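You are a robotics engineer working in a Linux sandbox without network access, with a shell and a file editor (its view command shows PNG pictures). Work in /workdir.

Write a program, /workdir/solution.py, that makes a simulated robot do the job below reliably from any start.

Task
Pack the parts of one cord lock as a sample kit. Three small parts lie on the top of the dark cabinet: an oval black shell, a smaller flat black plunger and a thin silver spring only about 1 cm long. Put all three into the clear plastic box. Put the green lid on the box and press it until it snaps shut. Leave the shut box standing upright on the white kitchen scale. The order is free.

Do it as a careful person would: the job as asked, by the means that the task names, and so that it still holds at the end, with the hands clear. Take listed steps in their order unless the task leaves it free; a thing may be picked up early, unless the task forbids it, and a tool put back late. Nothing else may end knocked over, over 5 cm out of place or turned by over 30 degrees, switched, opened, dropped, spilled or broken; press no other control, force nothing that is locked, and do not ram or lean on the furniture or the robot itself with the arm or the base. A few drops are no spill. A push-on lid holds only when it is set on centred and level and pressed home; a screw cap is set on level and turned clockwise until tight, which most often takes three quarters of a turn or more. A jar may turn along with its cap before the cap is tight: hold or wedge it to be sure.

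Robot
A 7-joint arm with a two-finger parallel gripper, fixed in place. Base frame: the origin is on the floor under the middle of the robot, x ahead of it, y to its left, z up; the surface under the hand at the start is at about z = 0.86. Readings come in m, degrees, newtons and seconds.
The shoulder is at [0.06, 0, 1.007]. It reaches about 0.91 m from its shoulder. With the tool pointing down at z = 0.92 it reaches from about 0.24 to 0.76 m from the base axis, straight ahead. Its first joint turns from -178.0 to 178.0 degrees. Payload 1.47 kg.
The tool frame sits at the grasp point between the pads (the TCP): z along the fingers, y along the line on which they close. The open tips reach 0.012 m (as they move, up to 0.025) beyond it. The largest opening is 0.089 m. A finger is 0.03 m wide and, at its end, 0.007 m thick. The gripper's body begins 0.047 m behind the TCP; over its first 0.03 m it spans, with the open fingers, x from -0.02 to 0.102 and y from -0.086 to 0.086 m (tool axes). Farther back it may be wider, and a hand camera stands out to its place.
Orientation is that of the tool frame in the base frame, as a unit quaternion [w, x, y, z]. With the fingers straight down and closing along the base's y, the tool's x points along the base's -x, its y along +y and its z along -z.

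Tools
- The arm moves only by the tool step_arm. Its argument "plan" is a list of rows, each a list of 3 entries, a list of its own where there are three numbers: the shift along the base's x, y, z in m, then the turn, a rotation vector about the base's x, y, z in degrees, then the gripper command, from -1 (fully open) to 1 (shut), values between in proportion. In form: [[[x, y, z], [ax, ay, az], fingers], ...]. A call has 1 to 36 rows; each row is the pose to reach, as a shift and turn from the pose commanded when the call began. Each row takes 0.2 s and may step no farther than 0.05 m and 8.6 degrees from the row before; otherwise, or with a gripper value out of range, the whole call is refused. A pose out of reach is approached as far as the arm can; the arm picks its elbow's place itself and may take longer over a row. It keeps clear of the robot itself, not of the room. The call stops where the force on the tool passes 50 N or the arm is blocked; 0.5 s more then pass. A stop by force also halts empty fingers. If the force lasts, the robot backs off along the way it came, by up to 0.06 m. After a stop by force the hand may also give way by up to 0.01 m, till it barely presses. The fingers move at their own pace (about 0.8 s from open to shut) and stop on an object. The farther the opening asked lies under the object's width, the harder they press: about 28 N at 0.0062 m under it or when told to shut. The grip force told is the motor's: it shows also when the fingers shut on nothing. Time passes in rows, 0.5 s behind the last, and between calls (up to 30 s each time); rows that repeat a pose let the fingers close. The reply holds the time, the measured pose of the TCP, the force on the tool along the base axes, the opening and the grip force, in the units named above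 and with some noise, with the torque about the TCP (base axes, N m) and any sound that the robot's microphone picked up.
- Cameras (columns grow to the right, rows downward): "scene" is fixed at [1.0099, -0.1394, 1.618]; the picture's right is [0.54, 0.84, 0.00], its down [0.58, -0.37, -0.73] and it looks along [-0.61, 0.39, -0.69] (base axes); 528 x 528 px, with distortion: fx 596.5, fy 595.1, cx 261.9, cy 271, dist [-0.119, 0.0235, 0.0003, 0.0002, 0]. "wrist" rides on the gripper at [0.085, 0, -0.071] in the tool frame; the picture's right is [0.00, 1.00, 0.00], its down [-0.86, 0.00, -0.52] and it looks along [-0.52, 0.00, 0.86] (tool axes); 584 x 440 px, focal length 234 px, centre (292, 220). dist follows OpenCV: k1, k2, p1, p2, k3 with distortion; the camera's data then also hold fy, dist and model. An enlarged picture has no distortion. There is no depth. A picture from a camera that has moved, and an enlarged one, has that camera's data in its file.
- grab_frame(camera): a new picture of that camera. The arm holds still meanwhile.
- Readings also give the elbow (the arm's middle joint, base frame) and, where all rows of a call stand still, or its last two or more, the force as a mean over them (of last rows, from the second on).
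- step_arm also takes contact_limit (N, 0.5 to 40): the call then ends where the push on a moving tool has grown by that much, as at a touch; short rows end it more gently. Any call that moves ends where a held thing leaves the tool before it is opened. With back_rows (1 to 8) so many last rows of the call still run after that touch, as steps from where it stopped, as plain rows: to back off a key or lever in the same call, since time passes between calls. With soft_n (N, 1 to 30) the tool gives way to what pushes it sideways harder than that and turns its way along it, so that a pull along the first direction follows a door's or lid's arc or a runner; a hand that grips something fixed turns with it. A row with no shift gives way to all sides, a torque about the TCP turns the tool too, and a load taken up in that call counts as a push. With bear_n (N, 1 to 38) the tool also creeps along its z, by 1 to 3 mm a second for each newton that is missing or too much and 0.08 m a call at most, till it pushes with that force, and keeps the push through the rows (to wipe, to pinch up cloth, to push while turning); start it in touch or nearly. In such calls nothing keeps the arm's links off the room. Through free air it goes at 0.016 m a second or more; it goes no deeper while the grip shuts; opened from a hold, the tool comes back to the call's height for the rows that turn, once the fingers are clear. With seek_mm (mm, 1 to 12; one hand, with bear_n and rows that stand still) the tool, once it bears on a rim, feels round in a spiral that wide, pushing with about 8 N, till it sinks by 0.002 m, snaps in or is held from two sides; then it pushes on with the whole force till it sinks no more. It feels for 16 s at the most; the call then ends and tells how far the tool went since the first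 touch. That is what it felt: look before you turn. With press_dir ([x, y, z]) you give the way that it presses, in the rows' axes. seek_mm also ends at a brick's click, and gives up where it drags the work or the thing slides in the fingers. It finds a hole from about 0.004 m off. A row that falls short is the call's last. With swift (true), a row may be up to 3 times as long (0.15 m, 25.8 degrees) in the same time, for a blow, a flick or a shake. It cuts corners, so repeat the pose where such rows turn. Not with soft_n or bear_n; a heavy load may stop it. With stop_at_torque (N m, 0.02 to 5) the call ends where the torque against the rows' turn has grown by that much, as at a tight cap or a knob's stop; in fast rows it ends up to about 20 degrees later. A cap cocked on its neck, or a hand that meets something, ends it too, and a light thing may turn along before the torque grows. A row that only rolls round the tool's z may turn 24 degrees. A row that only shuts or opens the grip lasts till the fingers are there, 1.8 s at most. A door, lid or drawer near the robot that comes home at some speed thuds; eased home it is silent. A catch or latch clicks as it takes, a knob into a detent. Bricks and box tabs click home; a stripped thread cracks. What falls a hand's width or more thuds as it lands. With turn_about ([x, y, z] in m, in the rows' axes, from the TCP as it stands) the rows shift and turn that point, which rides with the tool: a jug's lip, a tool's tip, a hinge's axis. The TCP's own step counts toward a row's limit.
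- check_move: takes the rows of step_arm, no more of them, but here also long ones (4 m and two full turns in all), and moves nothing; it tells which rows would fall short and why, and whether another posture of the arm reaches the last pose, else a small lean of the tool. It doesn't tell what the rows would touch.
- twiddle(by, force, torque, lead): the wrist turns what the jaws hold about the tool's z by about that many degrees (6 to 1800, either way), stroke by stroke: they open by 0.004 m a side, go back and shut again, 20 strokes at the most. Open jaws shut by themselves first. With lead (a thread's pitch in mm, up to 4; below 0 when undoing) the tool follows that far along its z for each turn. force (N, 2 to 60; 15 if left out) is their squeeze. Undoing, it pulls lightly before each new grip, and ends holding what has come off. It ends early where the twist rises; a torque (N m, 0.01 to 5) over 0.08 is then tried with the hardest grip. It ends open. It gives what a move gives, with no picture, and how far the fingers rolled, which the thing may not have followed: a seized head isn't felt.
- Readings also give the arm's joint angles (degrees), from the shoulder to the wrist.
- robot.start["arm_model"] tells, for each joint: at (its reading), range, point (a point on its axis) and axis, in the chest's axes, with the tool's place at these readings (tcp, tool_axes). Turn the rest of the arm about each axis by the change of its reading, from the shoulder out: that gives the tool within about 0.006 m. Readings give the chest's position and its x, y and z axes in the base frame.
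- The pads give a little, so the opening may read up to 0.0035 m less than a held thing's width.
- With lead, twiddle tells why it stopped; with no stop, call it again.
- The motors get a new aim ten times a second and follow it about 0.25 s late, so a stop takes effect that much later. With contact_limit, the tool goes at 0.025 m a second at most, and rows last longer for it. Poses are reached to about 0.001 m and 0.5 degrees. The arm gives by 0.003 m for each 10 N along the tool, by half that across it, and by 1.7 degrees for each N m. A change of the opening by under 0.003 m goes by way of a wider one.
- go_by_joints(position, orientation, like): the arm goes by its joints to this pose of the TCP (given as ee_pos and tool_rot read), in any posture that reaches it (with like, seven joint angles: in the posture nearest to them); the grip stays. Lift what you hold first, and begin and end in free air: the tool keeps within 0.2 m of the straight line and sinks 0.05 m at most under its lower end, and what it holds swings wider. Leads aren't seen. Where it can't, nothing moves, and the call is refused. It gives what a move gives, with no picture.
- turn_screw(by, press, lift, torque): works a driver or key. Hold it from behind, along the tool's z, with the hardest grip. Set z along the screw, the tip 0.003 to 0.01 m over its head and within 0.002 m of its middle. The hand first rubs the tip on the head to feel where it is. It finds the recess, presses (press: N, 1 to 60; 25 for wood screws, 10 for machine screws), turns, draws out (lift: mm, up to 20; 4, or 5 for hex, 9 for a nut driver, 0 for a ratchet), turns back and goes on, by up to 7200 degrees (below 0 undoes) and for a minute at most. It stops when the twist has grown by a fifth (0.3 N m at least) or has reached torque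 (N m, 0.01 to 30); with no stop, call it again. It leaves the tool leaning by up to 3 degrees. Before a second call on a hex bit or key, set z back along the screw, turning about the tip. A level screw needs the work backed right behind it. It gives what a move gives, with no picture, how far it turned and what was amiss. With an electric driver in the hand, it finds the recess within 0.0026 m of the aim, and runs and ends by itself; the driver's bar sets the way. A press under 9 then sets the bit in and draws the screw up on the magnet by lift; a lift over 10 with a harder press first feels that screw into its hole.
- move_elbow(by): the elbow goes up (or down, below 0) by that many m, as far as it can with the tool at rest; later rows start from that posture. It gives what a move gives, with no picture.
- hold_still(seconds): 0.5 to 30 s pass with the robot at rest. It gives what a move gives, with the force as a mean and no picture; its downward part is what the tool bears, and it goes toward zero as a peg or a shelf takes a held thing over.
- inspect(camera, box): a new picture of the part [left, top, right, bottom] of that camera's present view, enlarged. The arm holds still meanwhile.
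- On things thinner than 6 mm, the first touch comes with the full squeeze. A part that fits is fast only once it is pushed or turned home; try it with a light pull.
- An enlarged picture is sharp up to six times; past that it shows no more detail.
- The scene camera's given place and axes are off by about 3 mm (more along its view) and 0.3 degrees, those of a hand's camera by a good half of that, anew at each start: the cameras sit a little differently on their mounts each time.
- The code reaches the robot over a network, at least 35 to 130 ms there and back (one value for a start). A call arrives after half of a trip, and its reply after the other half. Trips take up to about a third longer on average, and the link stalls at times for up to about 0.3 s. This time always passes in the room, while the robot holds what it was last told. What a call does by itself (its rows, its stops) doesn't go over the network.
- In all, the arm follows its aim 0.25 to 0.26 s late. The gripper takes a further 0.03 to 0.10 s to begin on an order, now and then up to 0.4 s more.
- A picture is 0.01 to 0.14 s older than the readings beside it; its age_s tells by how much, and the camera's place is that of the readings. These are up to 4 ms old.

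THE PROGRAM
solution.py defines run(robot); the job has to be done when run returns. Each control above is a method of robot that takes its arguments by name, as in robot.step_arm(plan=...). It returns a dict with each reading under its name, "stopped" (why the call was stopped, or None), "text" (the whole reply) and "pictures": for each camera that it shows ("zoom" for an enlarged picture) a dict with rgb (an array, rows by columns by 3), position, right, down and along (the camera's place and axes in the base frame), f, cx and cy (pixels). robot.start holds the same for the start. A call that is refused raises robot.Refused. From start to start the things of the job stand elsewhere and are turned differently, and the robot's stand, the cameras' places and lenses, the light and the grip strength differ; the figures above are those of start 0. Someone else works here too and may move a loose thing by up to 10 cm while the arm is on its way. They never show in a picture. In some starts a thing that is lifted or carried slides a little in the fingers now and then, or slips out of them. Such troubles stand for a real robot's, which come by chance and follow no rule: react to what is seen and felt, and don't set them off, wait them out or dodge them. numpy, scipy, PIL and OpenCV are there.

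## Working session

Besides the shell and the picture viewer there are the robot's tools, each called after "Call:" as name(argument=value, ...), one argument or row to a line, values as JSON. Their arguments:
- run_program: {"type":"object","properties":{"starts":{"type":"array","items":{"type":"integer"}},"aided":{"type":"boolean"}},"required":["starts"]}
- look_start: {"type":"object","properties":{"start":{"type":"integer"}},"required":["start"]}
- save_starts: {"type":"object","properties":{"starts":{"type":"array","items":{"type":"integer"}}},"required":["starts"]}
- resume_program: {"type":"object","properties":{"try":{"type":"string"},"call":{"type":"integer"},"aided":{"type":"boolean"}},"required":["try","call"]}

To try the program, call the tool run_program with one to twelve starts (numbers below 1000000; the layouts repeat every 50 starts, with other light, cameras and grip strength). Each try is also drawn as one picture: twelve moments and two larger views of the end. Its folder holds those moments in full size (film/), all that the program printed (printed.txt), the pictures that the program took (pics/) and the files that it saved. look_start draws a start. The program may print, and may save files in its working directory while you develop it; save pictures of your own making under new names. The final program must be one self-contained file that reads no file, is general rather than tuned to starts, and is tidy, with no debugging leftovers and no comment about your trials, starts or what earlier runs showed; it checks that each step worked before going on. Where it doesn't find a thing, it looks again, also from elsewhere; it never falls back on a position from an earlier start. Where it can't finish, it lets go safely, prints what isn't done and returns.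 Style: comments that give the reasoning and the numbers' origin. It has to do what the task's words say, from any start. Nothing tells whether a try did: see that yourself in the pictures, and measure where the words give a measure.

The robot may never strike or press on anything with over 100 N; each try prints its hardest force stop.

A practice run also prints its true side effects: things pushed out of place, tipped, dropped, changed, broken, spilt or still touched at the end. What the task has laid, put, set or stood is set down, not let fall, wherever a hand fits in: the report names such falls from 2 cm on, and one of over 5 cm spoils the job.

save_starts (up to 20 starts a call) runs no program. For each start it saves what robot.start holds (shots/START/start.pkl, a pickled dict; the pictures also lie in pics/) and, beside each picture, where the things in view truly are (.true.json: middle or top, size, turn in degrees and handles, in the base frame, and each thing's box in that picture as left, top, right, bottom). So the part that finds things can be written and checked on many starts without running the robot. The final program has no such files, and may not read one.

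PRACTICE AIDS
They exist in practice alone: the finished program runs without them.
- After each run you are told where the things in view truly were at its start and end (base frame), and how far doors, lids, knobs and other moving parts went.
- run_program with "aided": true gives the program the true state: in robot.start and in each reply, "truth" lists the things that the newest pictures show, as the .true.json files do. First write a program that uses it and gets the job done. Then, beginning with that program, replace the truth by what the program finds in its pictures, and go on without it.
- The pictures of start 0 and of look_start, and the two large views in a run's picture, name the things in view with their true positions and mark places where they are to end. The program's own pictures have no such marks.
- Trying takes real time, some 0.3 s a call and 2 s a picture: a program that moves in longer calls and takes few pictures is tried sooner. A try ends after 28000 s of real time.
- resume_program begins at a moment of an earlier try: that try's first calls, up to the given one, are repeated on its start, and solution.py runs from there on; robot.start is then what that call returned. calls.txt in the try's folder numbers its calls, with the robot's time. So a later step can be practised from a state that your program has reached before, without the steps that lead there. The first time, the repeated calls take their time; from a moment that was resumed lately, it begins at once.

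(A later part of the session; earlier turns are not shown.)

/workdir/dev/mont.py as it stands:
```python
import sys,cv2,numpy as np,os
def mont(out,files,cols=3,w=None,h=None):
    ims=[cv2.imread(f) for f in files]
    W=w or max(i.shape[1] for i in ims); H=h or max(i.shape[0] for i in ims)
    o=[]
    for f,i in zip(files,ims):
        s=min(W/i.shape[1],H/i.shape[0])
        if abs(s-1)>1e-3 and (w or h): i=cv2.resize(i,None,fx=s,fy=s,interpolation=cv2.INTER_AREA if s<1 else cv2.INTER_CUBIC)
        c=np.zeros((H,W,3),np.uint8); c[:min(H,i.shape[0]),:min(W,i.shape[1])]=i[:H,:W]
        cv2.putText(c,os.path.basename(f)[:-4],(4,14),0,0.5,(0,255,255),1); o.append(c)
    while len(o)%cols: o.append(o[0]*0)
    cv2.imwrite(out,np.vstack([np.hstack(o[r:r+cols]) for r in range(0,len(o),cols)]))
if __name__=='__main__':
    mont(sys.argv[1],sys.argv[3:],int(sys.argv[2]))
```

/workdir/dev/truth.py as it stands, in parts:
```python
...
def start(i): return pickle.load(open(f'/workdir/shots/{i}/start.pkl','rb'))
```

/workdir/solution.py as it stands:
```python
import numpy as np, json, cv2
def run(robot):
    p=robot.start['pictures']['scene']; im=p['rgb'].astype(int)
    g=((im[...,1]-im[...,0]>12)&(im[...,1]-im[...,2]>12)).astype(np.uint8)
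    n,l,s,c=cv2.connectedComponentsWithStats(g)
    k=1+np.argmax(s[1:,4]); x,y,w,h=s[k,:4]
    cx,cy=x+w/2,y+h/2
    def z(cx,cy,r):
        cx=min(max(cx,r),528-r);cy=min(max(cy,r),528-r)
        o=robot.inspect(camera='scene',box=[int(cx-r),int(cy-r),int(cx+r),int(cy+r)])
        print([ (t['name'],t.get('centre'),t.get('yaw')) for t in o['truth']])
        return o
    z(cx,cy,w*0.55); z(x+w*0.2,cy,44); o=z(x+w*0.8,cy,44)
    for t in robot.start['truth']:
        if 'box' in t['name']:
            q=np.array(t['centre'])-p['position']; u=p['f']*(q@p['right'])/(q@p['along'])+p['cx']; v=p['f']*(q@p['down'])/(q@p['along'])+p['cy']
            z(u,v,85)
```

View /workdir/dev/m.png

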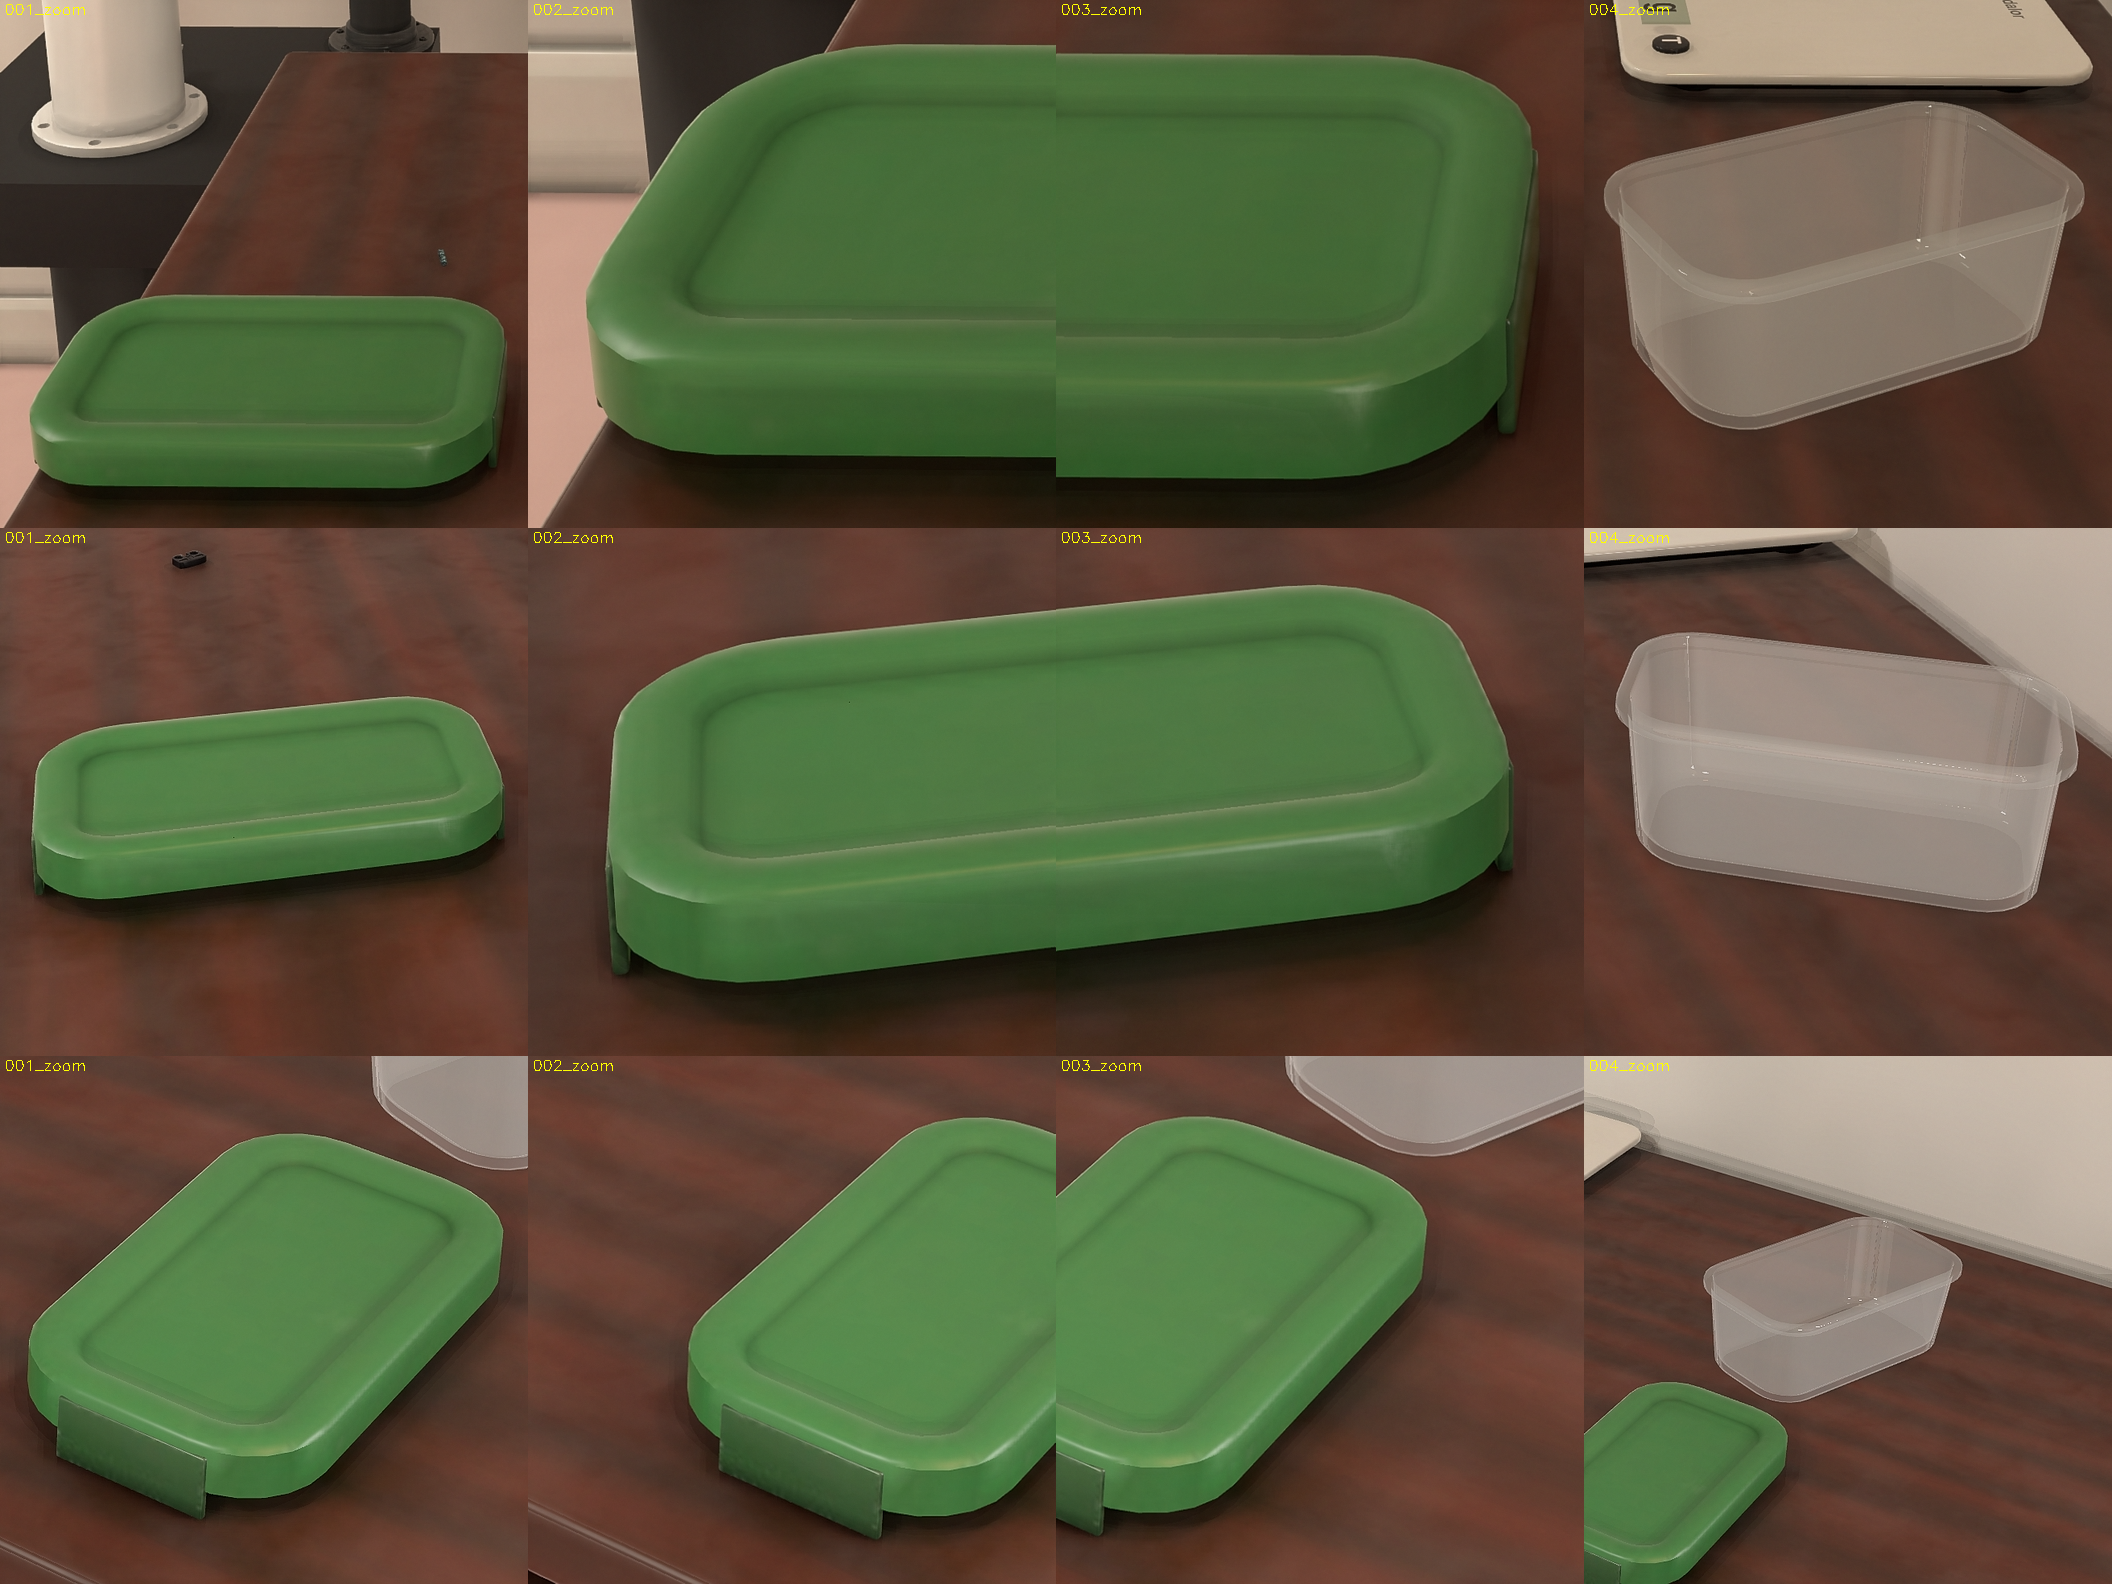

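```bash
cd /workdir; cat > dev/lib0.py <<'E'
import numpy as np, cv2, json
from scipy.spatial.transform import Rotation as Rot
np.set_printoptions(precision=4,suppress=True,linewidth=160)
def q2R(q): return Rot.from_quat([q[1],q[2],q[3],q[0]]).as_matrix()
def R2q(R):
    x,y,z,w=Rot.from_matrix(R).as_quat(); return [float(w),float(x),float(y),float(z)]
def Rz(d): return Rot.from_euler('z',d,degrees=True).as_matrix()
def rv(v): return Rot.from_rotvec(v,degrees=True).as_matrix()
DOWN=np.diag([-1.,1,-1])
def down(yaw): return Rz(yaw)@DOWN
def dirv(d): return np.array([np.cos(np.radians(d)),np.sin(np.radians(d)),0])
Z=np.array([0,0,1.])
def gcmd(w): return float(np.clip(1-2*w/0.0885,-1,1))
class Arm:
    def __init__(s,robot):
        s.r=robot; s.take(robot.start); s.p=s.mp.copy(); s.R=s.mR.copy(); s.g=gcmd(s.last['grip_width']); s.T={}
        s.truth(robot.start)
    def truth(s,o):
        for t in o.get('truth') or []: s.T[t['name']]=t
    def take(s,o):
        s.last=o; s.mp=np.array(o['ee_pos']); s.mR=q2R(o['tool_rot'])
    def go(s,p=None,R=None,g=None,v=0.04,w=8,hold=2,say=True,**kw):
        p=s.p if p is None else np.array(p,float); R=s.R if R is None else R; g=s.g if g is None else g
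        while True:
            d=p-s.p; a=Rot.from_matrix(R@s.R.T).as_rotvec(degrees=True)
            n=int(max(np.ceil(np.linalg.norm(d)/v),np.ceil(np.linalg.norm(a)/w),1))
            m=min(n,36-hold)
            rows=[[(d*i/n).tolist(),(a*i/n).tolist(),g] for i in range(1,m+1)]
            if m==n: rows+=[rows[-1]]*hold
            o=s.r.step_arm(plan=rows,**kw); s.take(o); s.truth(o); s.g=g
            s.p=s.p+d*m/n; s.R=rv(a*m/n)@s.R
            if say: s.say(o)
            if o['stopped']:
                s.p=s.mp.copy(); s.R=s.mR.copy(); return o
            if m==n: return o
    def say(s,o):
        known=('time','ee_pos','tool_rot','wrist_force','torque','grip_width','grip_force','joint angles','elbow','chest position','chest axes','truth','pictures','text','stopped',"joints allow a turn about the tool's z of")
        print(f"t={o['time']} p={s.mp} err={(s.mp-s.p)*1000} aerr={np.linalg.norm(Rot.from_matrix(s.mR@s.R.T).as_rotvec(degrees=True)):.2f} F={o['wrist_force']} T={o['torque']} w={o['grip_width']} gf={o['grip_force']} q={o['joint angles']} stop={o['stopped']}",{k:v for k,v in o.items() if k not in known} or '')
    def zoom(s,cam,P,half):
        if cam=='scene':
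            c=s.r.start['pictures']['scene'] if 'scene' in s.r.start.get('pictures',{}) else s.r.grab_frame(camera='scene')['pictures']['scene']
            q=np.array(P)-c['position']; x=q@c['right']/(q@c['along']); y=q@c['down']/(q@c['along']); r2=x*x+y*y; k=1+c['dist'][0]*r2+c['dist'][1]*r2*r2 if 'dist' in c else 1
            u=c['f']*x*k+c['cx']; v=c['f']*y*k+c['cy']; h=max(44,half*c['f']/(q@c['along'])); W,H=528,528; hx=hy=h
        else:
            q=s.mR.T@(np.array(P)-s.mp)-[0.085,0,-0.071]; d=q@[-0.518,0,0.855]
            u=292+234*q[1]/d; v=220+234*(q@[-0.855,0,-0.518])/d; hy=min(220,max(37,half*234/d)); hx=hy*584/440; W,H=584,440
        u=np.clip(u,hx,W-hx); v=np.clip(v,hy,H-hy)
        o=s.r.inspect(camera=cam,box=[int(u-hx),int(v-hy),int(u+hx),int(v+hy)]); s.truth(o); return o['pictures']['zoom']
    def show(s,*names):
        for n in names:
            t=s.T.get(n); print('   TRUE',n,t and (t.get('centre'),t.get('yaw'),t.get('tilt'),t.get('foot_top_z')))
E
cat > dev/e1.py <<'E'
def run(robot):
    a=Arm(robot); L=a.T['lid']; c=np.array(L['centre']); yaw=L['yaw']; u=dirv(yaw); v=dirv(yaw+90)
    R=down(yaw)
    def probe(xy,z0=0.925,z1=0.87):
        a.go([xy[0],xy[1],z0],R,say=False)
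        o=a.go([xy[0],xy[1],z1],v=0.002,contact_limit=2,hold=0)
        z=a.mp[2]
        a.go([xy[0],xy[1],z0],say=False)
        return z
    a.go([c[0],c[1],1.0],R,1)
    a.go(c+v*0.1+Z*0.05)
    print('table',probe(c+v*0.1))
    for d in (0,0.02,0.025,0.03,0.035,0.04,0.045,0.05,0.054):
        print('lid',d,probe(c+v*d,z1=0.89)); a.show('lid')
    a.zoom('scene',c,0.1)
E
cat dev/lib0.py dev/e1.py > solution.py
```

```text
(no output)
```

Call:
run_program(
  starts=[0],
  aided=true,
)

```text
start 0: the program ran to its end; ended at 61 s after 33 calls; force stops 0; side effects: none; picture: runs/005_start0/film.png
truly, at the start (base frame, m): cord lock shell middle [0.32, 0.202, 0.863], turned 152.0 degrees; spare lidded box middle [0.639, 0.226, 0.89], turned 142.0 degrees; cord lock plunger middle [0.424, 0.358, 0.862], turned 102.0 degrees; kitchen scale pan top [0.478, 0.523, 0.878], turned -45.0 degrees; lid middle [0.479, 0.086, 0.878], turned 45.0 degrees
truly, at the end (base frame, m): cord lock shell middle [0.32, 0.202, 0.863], turned 152.0 degrees; spare lidded box middle [0.639, 0.226, 0.89], turned 142.0 degrees; cord lock plunger middle [0.424, 0.358, 0.862], turned 102.0 degrees; small spring middle [0.355, 0.161, 0.861], turned 93.0 degrees; kitchen scale pan top [0.478, 0.523, 0.878], turned -45.0 degrees; lid middle [0.495, 0.075, 0.878], turned 45.0 degrees; middle cabinet drawer middle [0.497, 0.186, 0.735], slid to 0.0 (shut 0.0, open 0.32); kitchen scale tare button middle [0.443, 0.411, 0.879], slid to -0.0 (shut 0.0, open 0.002); right cabinet drawer middle [0.705, -0.022, 0.735], slid to 0.0 (shut 0.0, open 0.32); left cabinet drawer middle [0.289, 0.393, 0.735], slid to 0.0 (shut 0.0, open 0.32); kitchen scale middle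 [0.465, 0.51, 0.869], turned -45.0 degrees
truly, parts that move: middle cabinet drawer slides from 0 (shut) to 320 (open) mm: 0 at the start, 0 to 0 on the way, 0 at the end; kitchen scale tare button slides from 0 (shut) to 2 (open) mm: -0 at the start, -0 to -0 on the way, -0 at the end; right cabinet drawer slides from 0 (shut) to 320 (open) mm: 0 at the start, 0 to 0 on the way, 0 at the end; left cabinet drawer slides from 0 (shut) to 320 (open) mm: 0 at the start, 0 to 0 on the way, 0 at the end
] err=[-0.1513  1.3513 20.1   ] aerr=0.16 F=[0.7, -0.3, 0.8] T=[0.02, -0.01, 0.0] w=0.0 gf=20.8 q=[107.2, -56.9, -75.1, 130.2, -55.8, 79.1, -166.5] stop=stopped in row 10: the force on the tool changed by as much as was asked; the commanded pose now lies on the row's line, as far along as the tool got {'stopped in row 10': "the force on the tool changed by as much as was asked; the commanded pose now lies on the row's line, as far along as the tool got"}
lid 0.035 0.9101
   TRUE lid ([0.481, 0.087, 0.878], 46.0, 0, [0.87, 0.887])
t=41.1 p=[0.4506 0.1128 0.9098] err=[-0.1157 -1.4843 19.8   ] aerr=0.23 F=[-0.7, 0.3, 0.2] T=[0.01, 0.01, -0.03] w=0.0 gf=20.9 q=[106.7, -56.8, -74.9, 130.7, -55.2, 78.8, -166.6] stop=stopped in row 10: the force on the tool changed by as much as was asked; the commanded pose now lies on the row's line, as far along as the tool got {'stopped in row 10': "the force on the tool changed by as much as was asked; the commanded pose now lies on the row's line, as far along as the tool got"}
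lid 0.04 0.9098
   TRUE lid ([0.481, 0.087, 0.878], 45.0, 0, [0.87, 0.887])
t=46.6 p=[0.4474 0.1192 0.9025] err=[ 0.2198  1.3802 12.5   ] aerr=0.23 F=[-0.8, 0.5, 0.9] T=[0.01, -0.03, 0.01] w=0.0 gf=21.0 q=[107.3, -56.2, -75.8, 131.6, -55.4, 77.3, -165.7] stop=stopped in row 13: the force on the tool changed by as much as was asked; the commanded pose now lies on the row's line, as far along as the tool got {'stopped in row 13': "the force on the tool changed by as much as was asked; the commanded pose now lies on the row's line, as far along as the tool got"}
lid 0.045 0.9025
   TRUE lid ([0.488, 0.081, 0.878], 45.0, 0, [0.87, 0.887])
t=53.2 p=[0.4438 0.1204 0.893 ] err=[ 0.1553 -0.9553  3.    ] aerr=0.41 F=[0.5, 1.4, -0.4] T=[-0.01, 0.04, -0.01] w=0.0 gf=20.4 q=[107.0, -55.5, -76.6, 133.3, -56.2, 75.4, -165.0] stop=stopped in row 18: the force on the tool changed by as much as was asked; the commanded pose now lies on the row's line, as far along as the tool got {'stopped in row 18': "the force on the tool changed by as much as was asked; the commanded pose now lies on the row's line, as far along as the tool got"}
lid 0.05 0.893
   TRUE lid ([0.495, 0.075, 0.878], 45.0, 0, [0.87, 0.887])
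t=59.7 p=[0.4414 0.1232 0.8898] err=[ 0.5838 -0.9838 -0.2   ] aerr=0.46 F=[0.4, 0.2, 0.5] T=[-0.06, 0.0, 0.03] w=0.0 gf=20.5 q=[107.5, -54.7, -77.3, 133.2, -55.4, 74.9, -165.1] stop=None 
lid 0.054 0.8898
   TRUE lid ([0.495, 0.075, 0.878], 45.0, 0, [0.87, 0.887])
```

```bash
cd /workdir; cut -c1-215 runs/005_start0/printed.txt
```

```text
t=2.4 p=[0.4776 0.0851 1.0006] err=[-1.4 -0.9  0.6] aerr=0.18 F=[0.3, 0.0, 0.0] T=[0.01, -0.01, 0.0] w=0.0 gf=20.6 q=[107.4, -56.6, -67.1, 117.3, -50.5, 92.1, -172.4] stop=None {'mean force': [0.35, 0.12, -0.61]}
t=4.2 p=[0.4082 0.1585 0.9258] err=[-0.0893  1.7893 -2.2   ] aerr=0.34 F=[-0.5, -0.2, 0.0] T=[0.02, -0.01, 0.02] w=0.0 gf=20.9 q=[109.9, -57.1, -69.1, 134.1, -52.8, 80.7, -157.8] stop=None {'mean force': [-0.22, 0.4
t=10.3 p=[0.4084 0.1569 0.8844] err=[ 0.1107  0.1893 14.4   ] aerr=0.34 F=[0.5, 0.3, 0.3] T=[-0.02, 0.0, -0.01] w=0.0 gf=21.3 q=[110.8, -57.9, -75.0, 137.4, -57.7, 76.0, -156.4] stop=stopped in row 22: the force on 
table 0.8844
t=16.2 p=[0.479  0.0857 0.9075] err=[ 0.  -0.3 17.5] aerr=0.33 F=[0.3, 0.2, 0.2] T=[0.04, -0.02, 0.03] w=0.0 gf=20.8 q=[107.5, -59.7, -77.5, 126.2, -58.2, 81.6, -170.4] stop=stopped in row 12: the force on the tool 
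lid 0 0.9075
   TRUE lid ([0.479, 0.086, 0.878], 45.0, 0, [0.87, 0.887])
t=21.1 p=[0.4648 0.0993 0.9072] err=[-0.0579 -0.8421 17.2   ] aerr=0.26 F=[-0.1, 0.7, 0.9] T=[-0.03, 0.0, -0.01] w=0.0 gf=21.9 q=[107.2, -58.7, -76.2, 128.8, -57.5, 80.5, -168.0] stop=stopped in row 10: the force on
lid 0.02 0.9072
   TRUE lid ([0.48, 0.086, 0.878], 45.0, 0, [0.87, 0.887])
t=26.3 p=[0.4606 0.1052 0.9071] err=[-0.7223  1.5223 17.1   ] aerr=0.35 F=[-0.4, -0.1, 1.0] T=[0.01, 0.02, 0.03] w=0.0 gf=21.2 q=[107.6, -58.2, -76.1, 129.1, -56.6, 80.0, -167.5] stop=stopped in row 11: the force on
lid 0.025 0.9071
   TRUE lid ([0.48, 0.087, 0.878], 45.0, 0, [0.87, 0.887])
t=31.4 p=[0.4583 0.1063 0.9072] err=[ 0.5132 -0.9132 17.2   ] aerr=0.16 F=[0.2, 0.3, 0.6] T=[0.0, 0.03, -0.01] w=0.0 gf=22.4 q=[107.0, -57.6, -75.7, 129.9, -56.6, 79.3, -167.1] stop=stopped in row 11: the force on t
lid 0.03 0.9072
   TRUE lid ([0.48, 0.087, 0.878], 45.0, 0, [0.87, 0.887])
t=36.2 p=[0.4541 0.1121 0.9101] err=[-0.1513  1.3513 20.1   ] aerr=0.16 F=[0.7, -0.3, 0.8] T=[0.02, -0.01, 0.0] w=0.0 gf=20.8 q=[107.2, -56.9, -75.1, 130.2, -55.8, 79.1, -166.5] stop=stopped in row 10: the force on 
lid 0.035 0.9101
   TRUE lid ([0.481, 0.087, 0.878], 46.0, 0, [0.87, 0.887])
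t=41.1 p=[0.4506 0.1128 0.9098] err=[-0.1157 -1.4843 19.8   ] aerr=0.23 F=[-0.7, 0.3, 0.2] T=[0.01, 0.01, -0.03] w=0.0 gf=20.9 q=[106.7, -56.8, -74.9, 130.7, -55.2, 78.8, -166.6] stop=stopped in row 10: the force on
lid 0.04 0.9098
   TRUE lid ([0.481, 0.087, 0.878], 45.0, 0, [0.87, 0.887])
t=46.6 p=[0.4474 0.1192 0.9025] err=[ 0.2198  1.3802 12.5   ] aerr=0.23 F=[-0.8, 0.5, 0.9] T=[0.01, -0.03, 0.01] w=0.0 gf=21.0 q=[107.3, -56.2, -75.8, 131.6, -55.4, 77.3, -165.7] stop=stopped in row 13: the force on
lid 0.045 0.9025
   TRUE lid ([0.488, 0.081, 0.878], 45.0, 0, [0.87, 0.887])
t=53.2 p=[0.4438 0.1204 0.893 ] err=[ 0.1553 -0.9553  3.    ] aerr=0.41 F=[0.5, 1.4, -0.4] T=[-0.01, 0.04, -0.01] w=0.0 gf=20.4 q=[107.0, -55.5, -76.6, 133.3, -56.2, 75.4, -165.0] stop=stopped in row 18: the force o
lid 0.05 0.893
   TRUE lid ([0.495, 0.075, 0.878], 45.0, 0, [0.87, 0.887])
t=59.7 p=[0.4414 0.1232 0.8898] err=[ 0.5838 -0.9838 -0.2   ] aerr=0.46 F=[0.4, 0.2, 0.5] T=[-0.06, 0.0, 0.03] w=0.0 gf=20.5 q=[107.5, -54.7, -77.3, 133.2, -55.4, 74.9, -165.1] stop=None 
lid 0.054 0.8898
   TRUE lid ([0.495, 0.075, 0.878], 45.0, 0, [0.87, 0.887])
```

View /workdir/runs/005_start0/film.png

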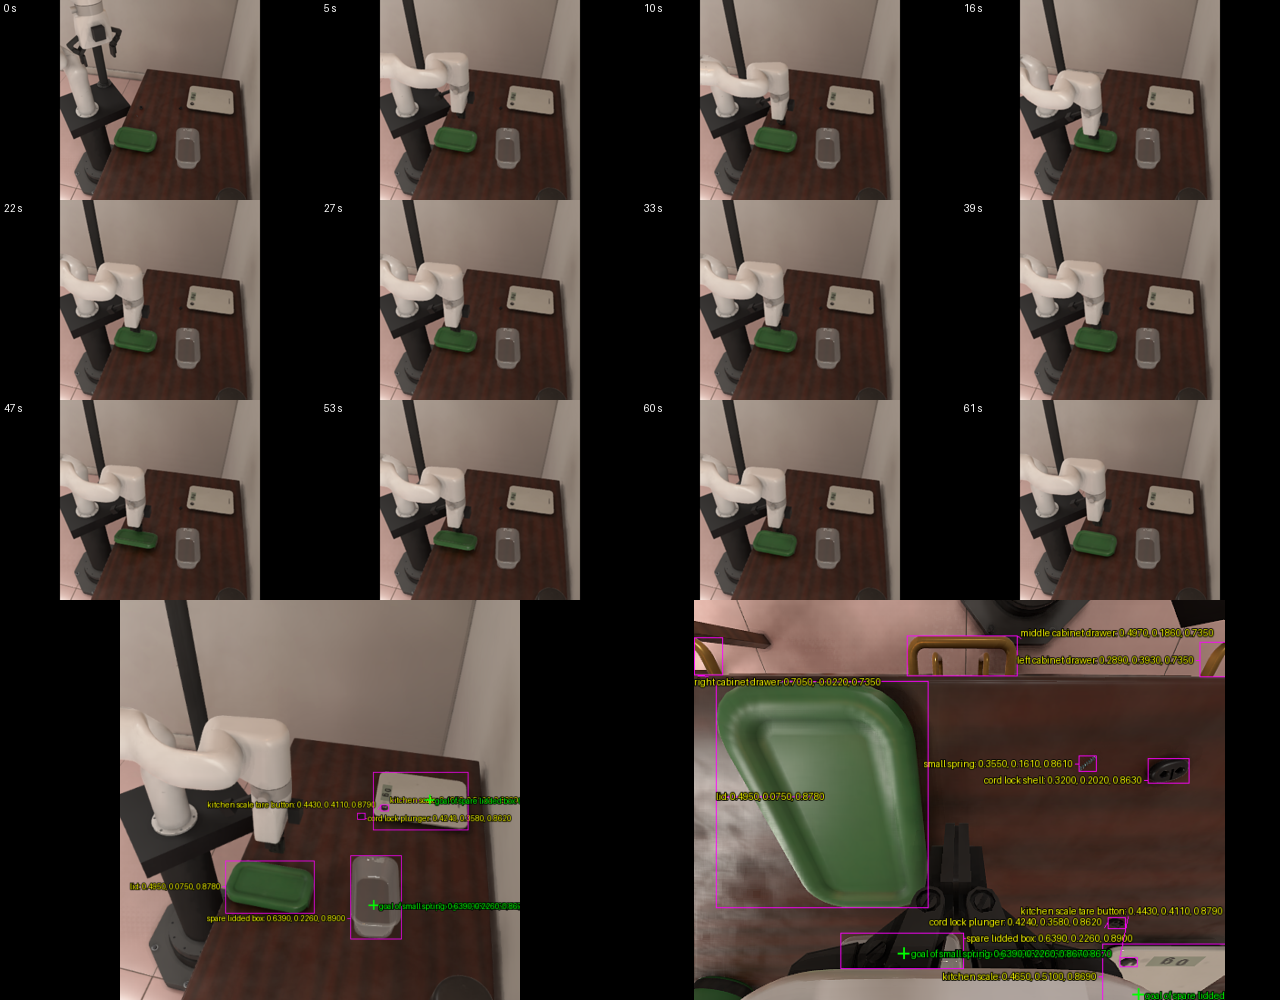

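```bash
cd /workdir; python3 - <<'E'
s=open('dev/lib0.py').read()
s=s.replace("""            s.p=s.p+d*m/n; s.R=rv(a*m/n)@s.R
""","""            p0=s.p.copy(); R0=s.R.copy(); s.p=s.p+d*m/n; s.R=rv(a*m/n)@s.R
""").replace("""                s.p=s.mp.copy(); s.R=s.mR.copy(); return o
""","""                if "row's line" in o['stopped'] and d@d>1e-8:
                    f=np.clip((s.mp-p0)@d/(d@d),0,1); s.p=p0+d*f; s.R=rv(a*f)@R0
                else: s.p=s.mp.copy(); s.R=s.mR.copy()
                return o
""").replace("""stop={o['stopped']}",{k:v for k,v in o.items() if k not in known} or '')""","""stop={(o['stopped'] or '')[:200].replace('the force on the tool changed by as much as was asked; the commanded pose now lies on the row'+chr(39)+'s line, as far along as the tool got','TOUCH')}",{k:v for k,v in o.items() if k not in known and not k.startswith('stopped')} or '')""")
open('dev/lib0.py','w').write(s)
E
cat > dev/e2.py <<'E'
def run(robot):
    a=Arm(robot); L=a.T['lid']; c=np.array(L['centre']); yaw=L['yaw']; u=dirv(yaw); v=dirv(yaw+90)
    R=down(yaw)
    P=c-v*0.041
    a.go([P[0],P[1],1.0],R,gcmd(0.034))
    a.go([P[0],P[1],0.92],hold=3)
    a.go([P[0],P[1],0.895],v=0.001,contact_limit=1.5,hold=0); a.show('lid')
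    a.go(a.p+Z*0.0006)
    a.zoom('scene',P,0.06); a.zoom('wrist',P,0.06)
    a.go(g=gcmd(0.024)); a.show('lid')
    a.go(g=1,hold=4); a.show('lid')
    a.zoom('scene',P,0.06); a.zoom('wrist',P,0.06)
    a.go(a.p+Z*0.06,v=0.01); a.show('lid')
    a.zoom('scene',c+Z*0.06,0.1); a.zoom('wrist',c+Z*0.06,0.1)
    a.show('lid')
E
cat dev/lib0.py dev/e2.py > solution.py
```

```text
(no output)
```

Call:
run_program(
  starts=[0],
  aided=true,
)

```text
start 0: the program ran to its end; ended at 14 s after 13 calls; force stops 0; side effects: box/cap is still touched; picture: runs/006_start0/film.png
truly, at the start (base frame, m): cord lock shell middle [0.32, 0.202, 0.863], turned 152.0 degrees; spare lidded box middle [0.639, 0.226, 0.89], turned 142.0 degrees; cord lock plunger middle [0.424, 0.358, 0.862], turned 102.0 degrees; kitchen scale pan top [0.478, 0.523, 0.878], turned -45.0 degrees; lid middle [0.479, 0.086, 0.878], turned 45.0 degrees
truly, at the end (base frame, m): cord lock shell middle [0.32, 0.202, 0.863], turned 152.0 degrees; spare lidded box middle [0.639, 0.226, 0.89], turned 142.0 degrees; cord lock plunger middle [0.424, 0.358, 0.862], turned 102.0 degrees; small spring middle [0.355, 0.161, 0.861], turned 93.0 degrees; kitchen scale pan top [0.478, 0.523, 0.878], turned -45.0 degrees; lid middle [0.479, 0.088, 0.939], turned 45.0 degrees; middle cabinet drawer middle [0.497, 0.186, 0.735], slid to 0.0 (shut 0.0, open 0.32); right cabinet drawer middle [0.705, -0.022, 0.735], slid to 0.0 (shut 0.0, open 0.32); mug middle [0.824, -0.092, 0.907], turned 45.0 degrees; kitchen scale tare button middle [0.443, 0.411, 0.879], slid to -0.0 (shut 0.0, open 0.002); vacuum flask middle [0.926, 0.106, 0.986], turned 45.0 degrees; flask cup middle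 [0.926, 0.106, 1.092], turned 45.0 degrees
truly, parts that move: middle cabinet drawer slides from 0 (shut) to 320 (open) mm: 0 at the start, 0 to 0 on the way, 0 at the end; right cabinet drawer slides from 0 (shut) to 320 (open) mm: 0 at the start, 0 to 0 on the way, 0 at the end; kitchen scale tare button slides from 0 (shut) to 2 (open) mm: -0 at the start, -0 to -0 on the way, -0 at the end; left cabinet drawer slides from 0 (shut) to 320 (open) mm: 0 at the start, 0 to 0 on the way, 0 at the end
t=2.4 p=[0.5076 0.0558 1.0009] err=[-0.3914 -1.2086  0.9   ] aerr=0.40 F=[0.3, 0.0, 0.0] T=[0.01, -0.01, 0.0] w=0.0339 gf=0.0 q=[110.6, -61.7, -68.9, 111.4, -55.6, 97.0, -175.5] stop= {'mean force': [0.27, -0.19, -0.48]}
t=4.0 p=[0.5052 0.0573 0.9179] err=[-2.7914  0.2914 -2.1   ] aerr=0.31 F=[0.7, 0.5, 0.0] T=[-0.01, 0.01, 0.01] w=0.0339 gf=0.1 q=[109.1, -66.3, -76.4, 120.5, -62.7, 88.9, -172.9] stop= {'mean force': [0.02, 0.01, -0.38]}
t=7.4 p=[0.5087 0.0578 0.9076] err=[ 0.7086  0.7914 12.6   ] aerr=0.40 F=[0.3, 0.3, -0.3] T=[0.03, -0.01, 0.01] w=0.0339 gf=0.7 q=[109.7, -66.6, -78.0, 120.6, -63.7, 87.8, -172.9] stop=stopped in row 14: TOUCH 
   TRUE lid ([0.479, 0.087, 0.878], 45.0, 0, [0.87, 0.887])
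t=8.6 p=[0.5074 0.0573 0.9085] err=[-0.5914  0.2914  0.3   ] aerr=0.31 F=[-0.2, 0.2, 0.2] T=[-0.02, -0.01, -0.01] w=0.0339 gf=0.2 q=[109.4, -66.6, -77.8, 120.8, -63.6, 87.9, -172.8] stop= {'mean force': [0.23, 0.11, -0.02]}
t=10.0 p=[0.5074 0.0573 0.9085] err=[-0.5914  0.2914  0.3   ] aerr=0.31 F=[-0.6, 0.9, 0.1] T=[-0.01, -0.02, 0.0] w=0.0241 gf=0.2 q=[109.4, -66.6, -77.8, 120.8, -63.6, 87.9, -172.8] stop= {'mean force': [0.12, 0.07, -0.02]}
   TRUE lid ([0.479, 0.087, 0.878], 45.0, 0, [0.87, 0.887])
t=11.8 p=[0.5074 0.0573 0.9085] err=[-0.5914  0.2914  0.3   ] aerr=0.31 F=[-0.1, -0.1, -1.1] T=[0.01, -0.01, -0.02] w=0.012 gf=27.7 q=[109.4, -66.6, -77.8, 120.8, -63.6, 87.9, -172.8] stop= {'mean force': [0.15, -0.07, 0.0]}
   TRUE lid ([0.477, 0.088, 0.878], 45.0, 0, [0.87, 0.887])
t=14.1 p=[0.5084 0.0574 0.9695] err=[0.4086 0.3914 1.3   ] aerr=0.31 F=[0.0, -0.2, -0.7] T=[0.0, 0.0, 0.01] w=0.012 gf=27.9 q=[109.9, -62.6, -71.9, 115.0, -57.5, 93.1, -174.8] stop= {'mean force': [0.02, -0.02, -0.25]}
   TRUE lid ([0.479, 0.088, 0.939], 45.0, 0, [0.931, 0.948])
   TRUE lid ([0.479, 0.088, 0.939], 45.0, 0, [0.931, 0.948])
```

```bash
cd /workdir; d=$(ls -d runs/* | tail -1); cut -c1-300 $d/printed.txt; python3 dev/mont.py dev/m.png 3 $d/pics/*zoom.png
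```

```text
t=2.4 p=[0.5076 0.0558 1.0009] err=[-0.3914 -1.2086  0.9   ] aerr=0.40 F=[0.3, 0.0, 0.0] T=[0.01, -0.01, 0.0] w=0.0339 gf=0.0 q=[110.6, -61.7, -68.9, 111.4, -55.6, 97.0, -175.5] stop= {'mean force': [0.27, -0.19, -0.48]}
t=4.0 p=[0.5052 0.0573 0.9179] err=[-2.7914  0.2914 -2.1   ] aerr=0.31 F=[0.7, 0.5, 0.0] T=[-0.01, 0.01, 0.01] w=0.0339 gf=0.1 q=[109.1, -66.3, -76.4, 120.5, -62.7, 88.9, -172.9] stop= {'mean force': [0.02, 0.01, -0.38]}
t=7.4 p=[0.5087 0.0578 0.9076] err=[ 0.7086  0.7914 12.6   ] aerr=0.40 F=[0.3, 0.3, -0.3] T=[0.03, -0.01, 0.01] w=0.0339 gf=0.7 q=[109.7, -66.6, -78.0, 120.6, -63.7, 87.8, -172.9] stop=stopped in row 14: TOUCH 
   TRUE lid ([0.479, 0.087, 0.878], 45.0, 0, [0.87, 0.887])
t=8.6 p=[0.5074 0.0573 0.9085] err=[-0.5914  0.2914  0.3   ] aerr=0.31 F=[-0.2, 0.2, 0.2] T=[-0.02, -0.01, -0.01] w=0.0339 gf=0.2 q=[109.4, -66.6, -77.8, 120.8, -63.6, 87.9, -172.8] stop= {'mean force': [0.23, 0.11, -0.02]}
t=10.0 p=[0.5074 0.0573 0.9085] err=[-0.5914  0.2914  0.3   ] aerr=0.31 F=[-0.6, 0.9, 0.1] T=[-0.01, -0.02, 0.0] w=0.0241 gf=0.2 q=[109.4, -66.6, -77.8, 120.8, -63.6, 87.9, -172.8] stop= {'mean force': [0.12, 0.07, -0.02]}
   TRUE lid ([0.479, 0.087, 0.878], 45.0, 0, [0.87, 0.887])
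t=11.8 p=[0.5074 0.0573 0.9085] err=[-0.5914  0.2914  0.3   ] aerr=0.31 F=[-0.1, -0.1, -1.1] T=[0.01, -0.01, -0.02] w=0.012 gf=27.7 q=[109.4, -66.6, -77.8, 120.8, -63.6, 87.9, -172.8] stop= {'mean force': [0.15, -0.07, 0.0]}
   TRUE lid ([0.477, 0.088, 0.878], 45.0, 0, [0.87, 0.887])
t=14.1 p=[0.5084 0.0574 0.9695] err=[0.4086 0.3914 1.3   ] aerr=0.31 F=[0.0, -0.2, -0.7] T=[0.0, 0.0, 0.01] w=0.012 gf=27.9 q=[109.9, -62.6, -71.9, 115.0, -57.5, 93.1, -174.8] stop= {'mean force': [0.02, -0.02, -0.25]}
   TRUE lid ([0.479, 0.088, 0.939], 45.0, 0, [0.931, 0.948])
   TRUE lid ([0.479, 0.088, 0.939], 45.0, 0, [0.931, 0.948])
```

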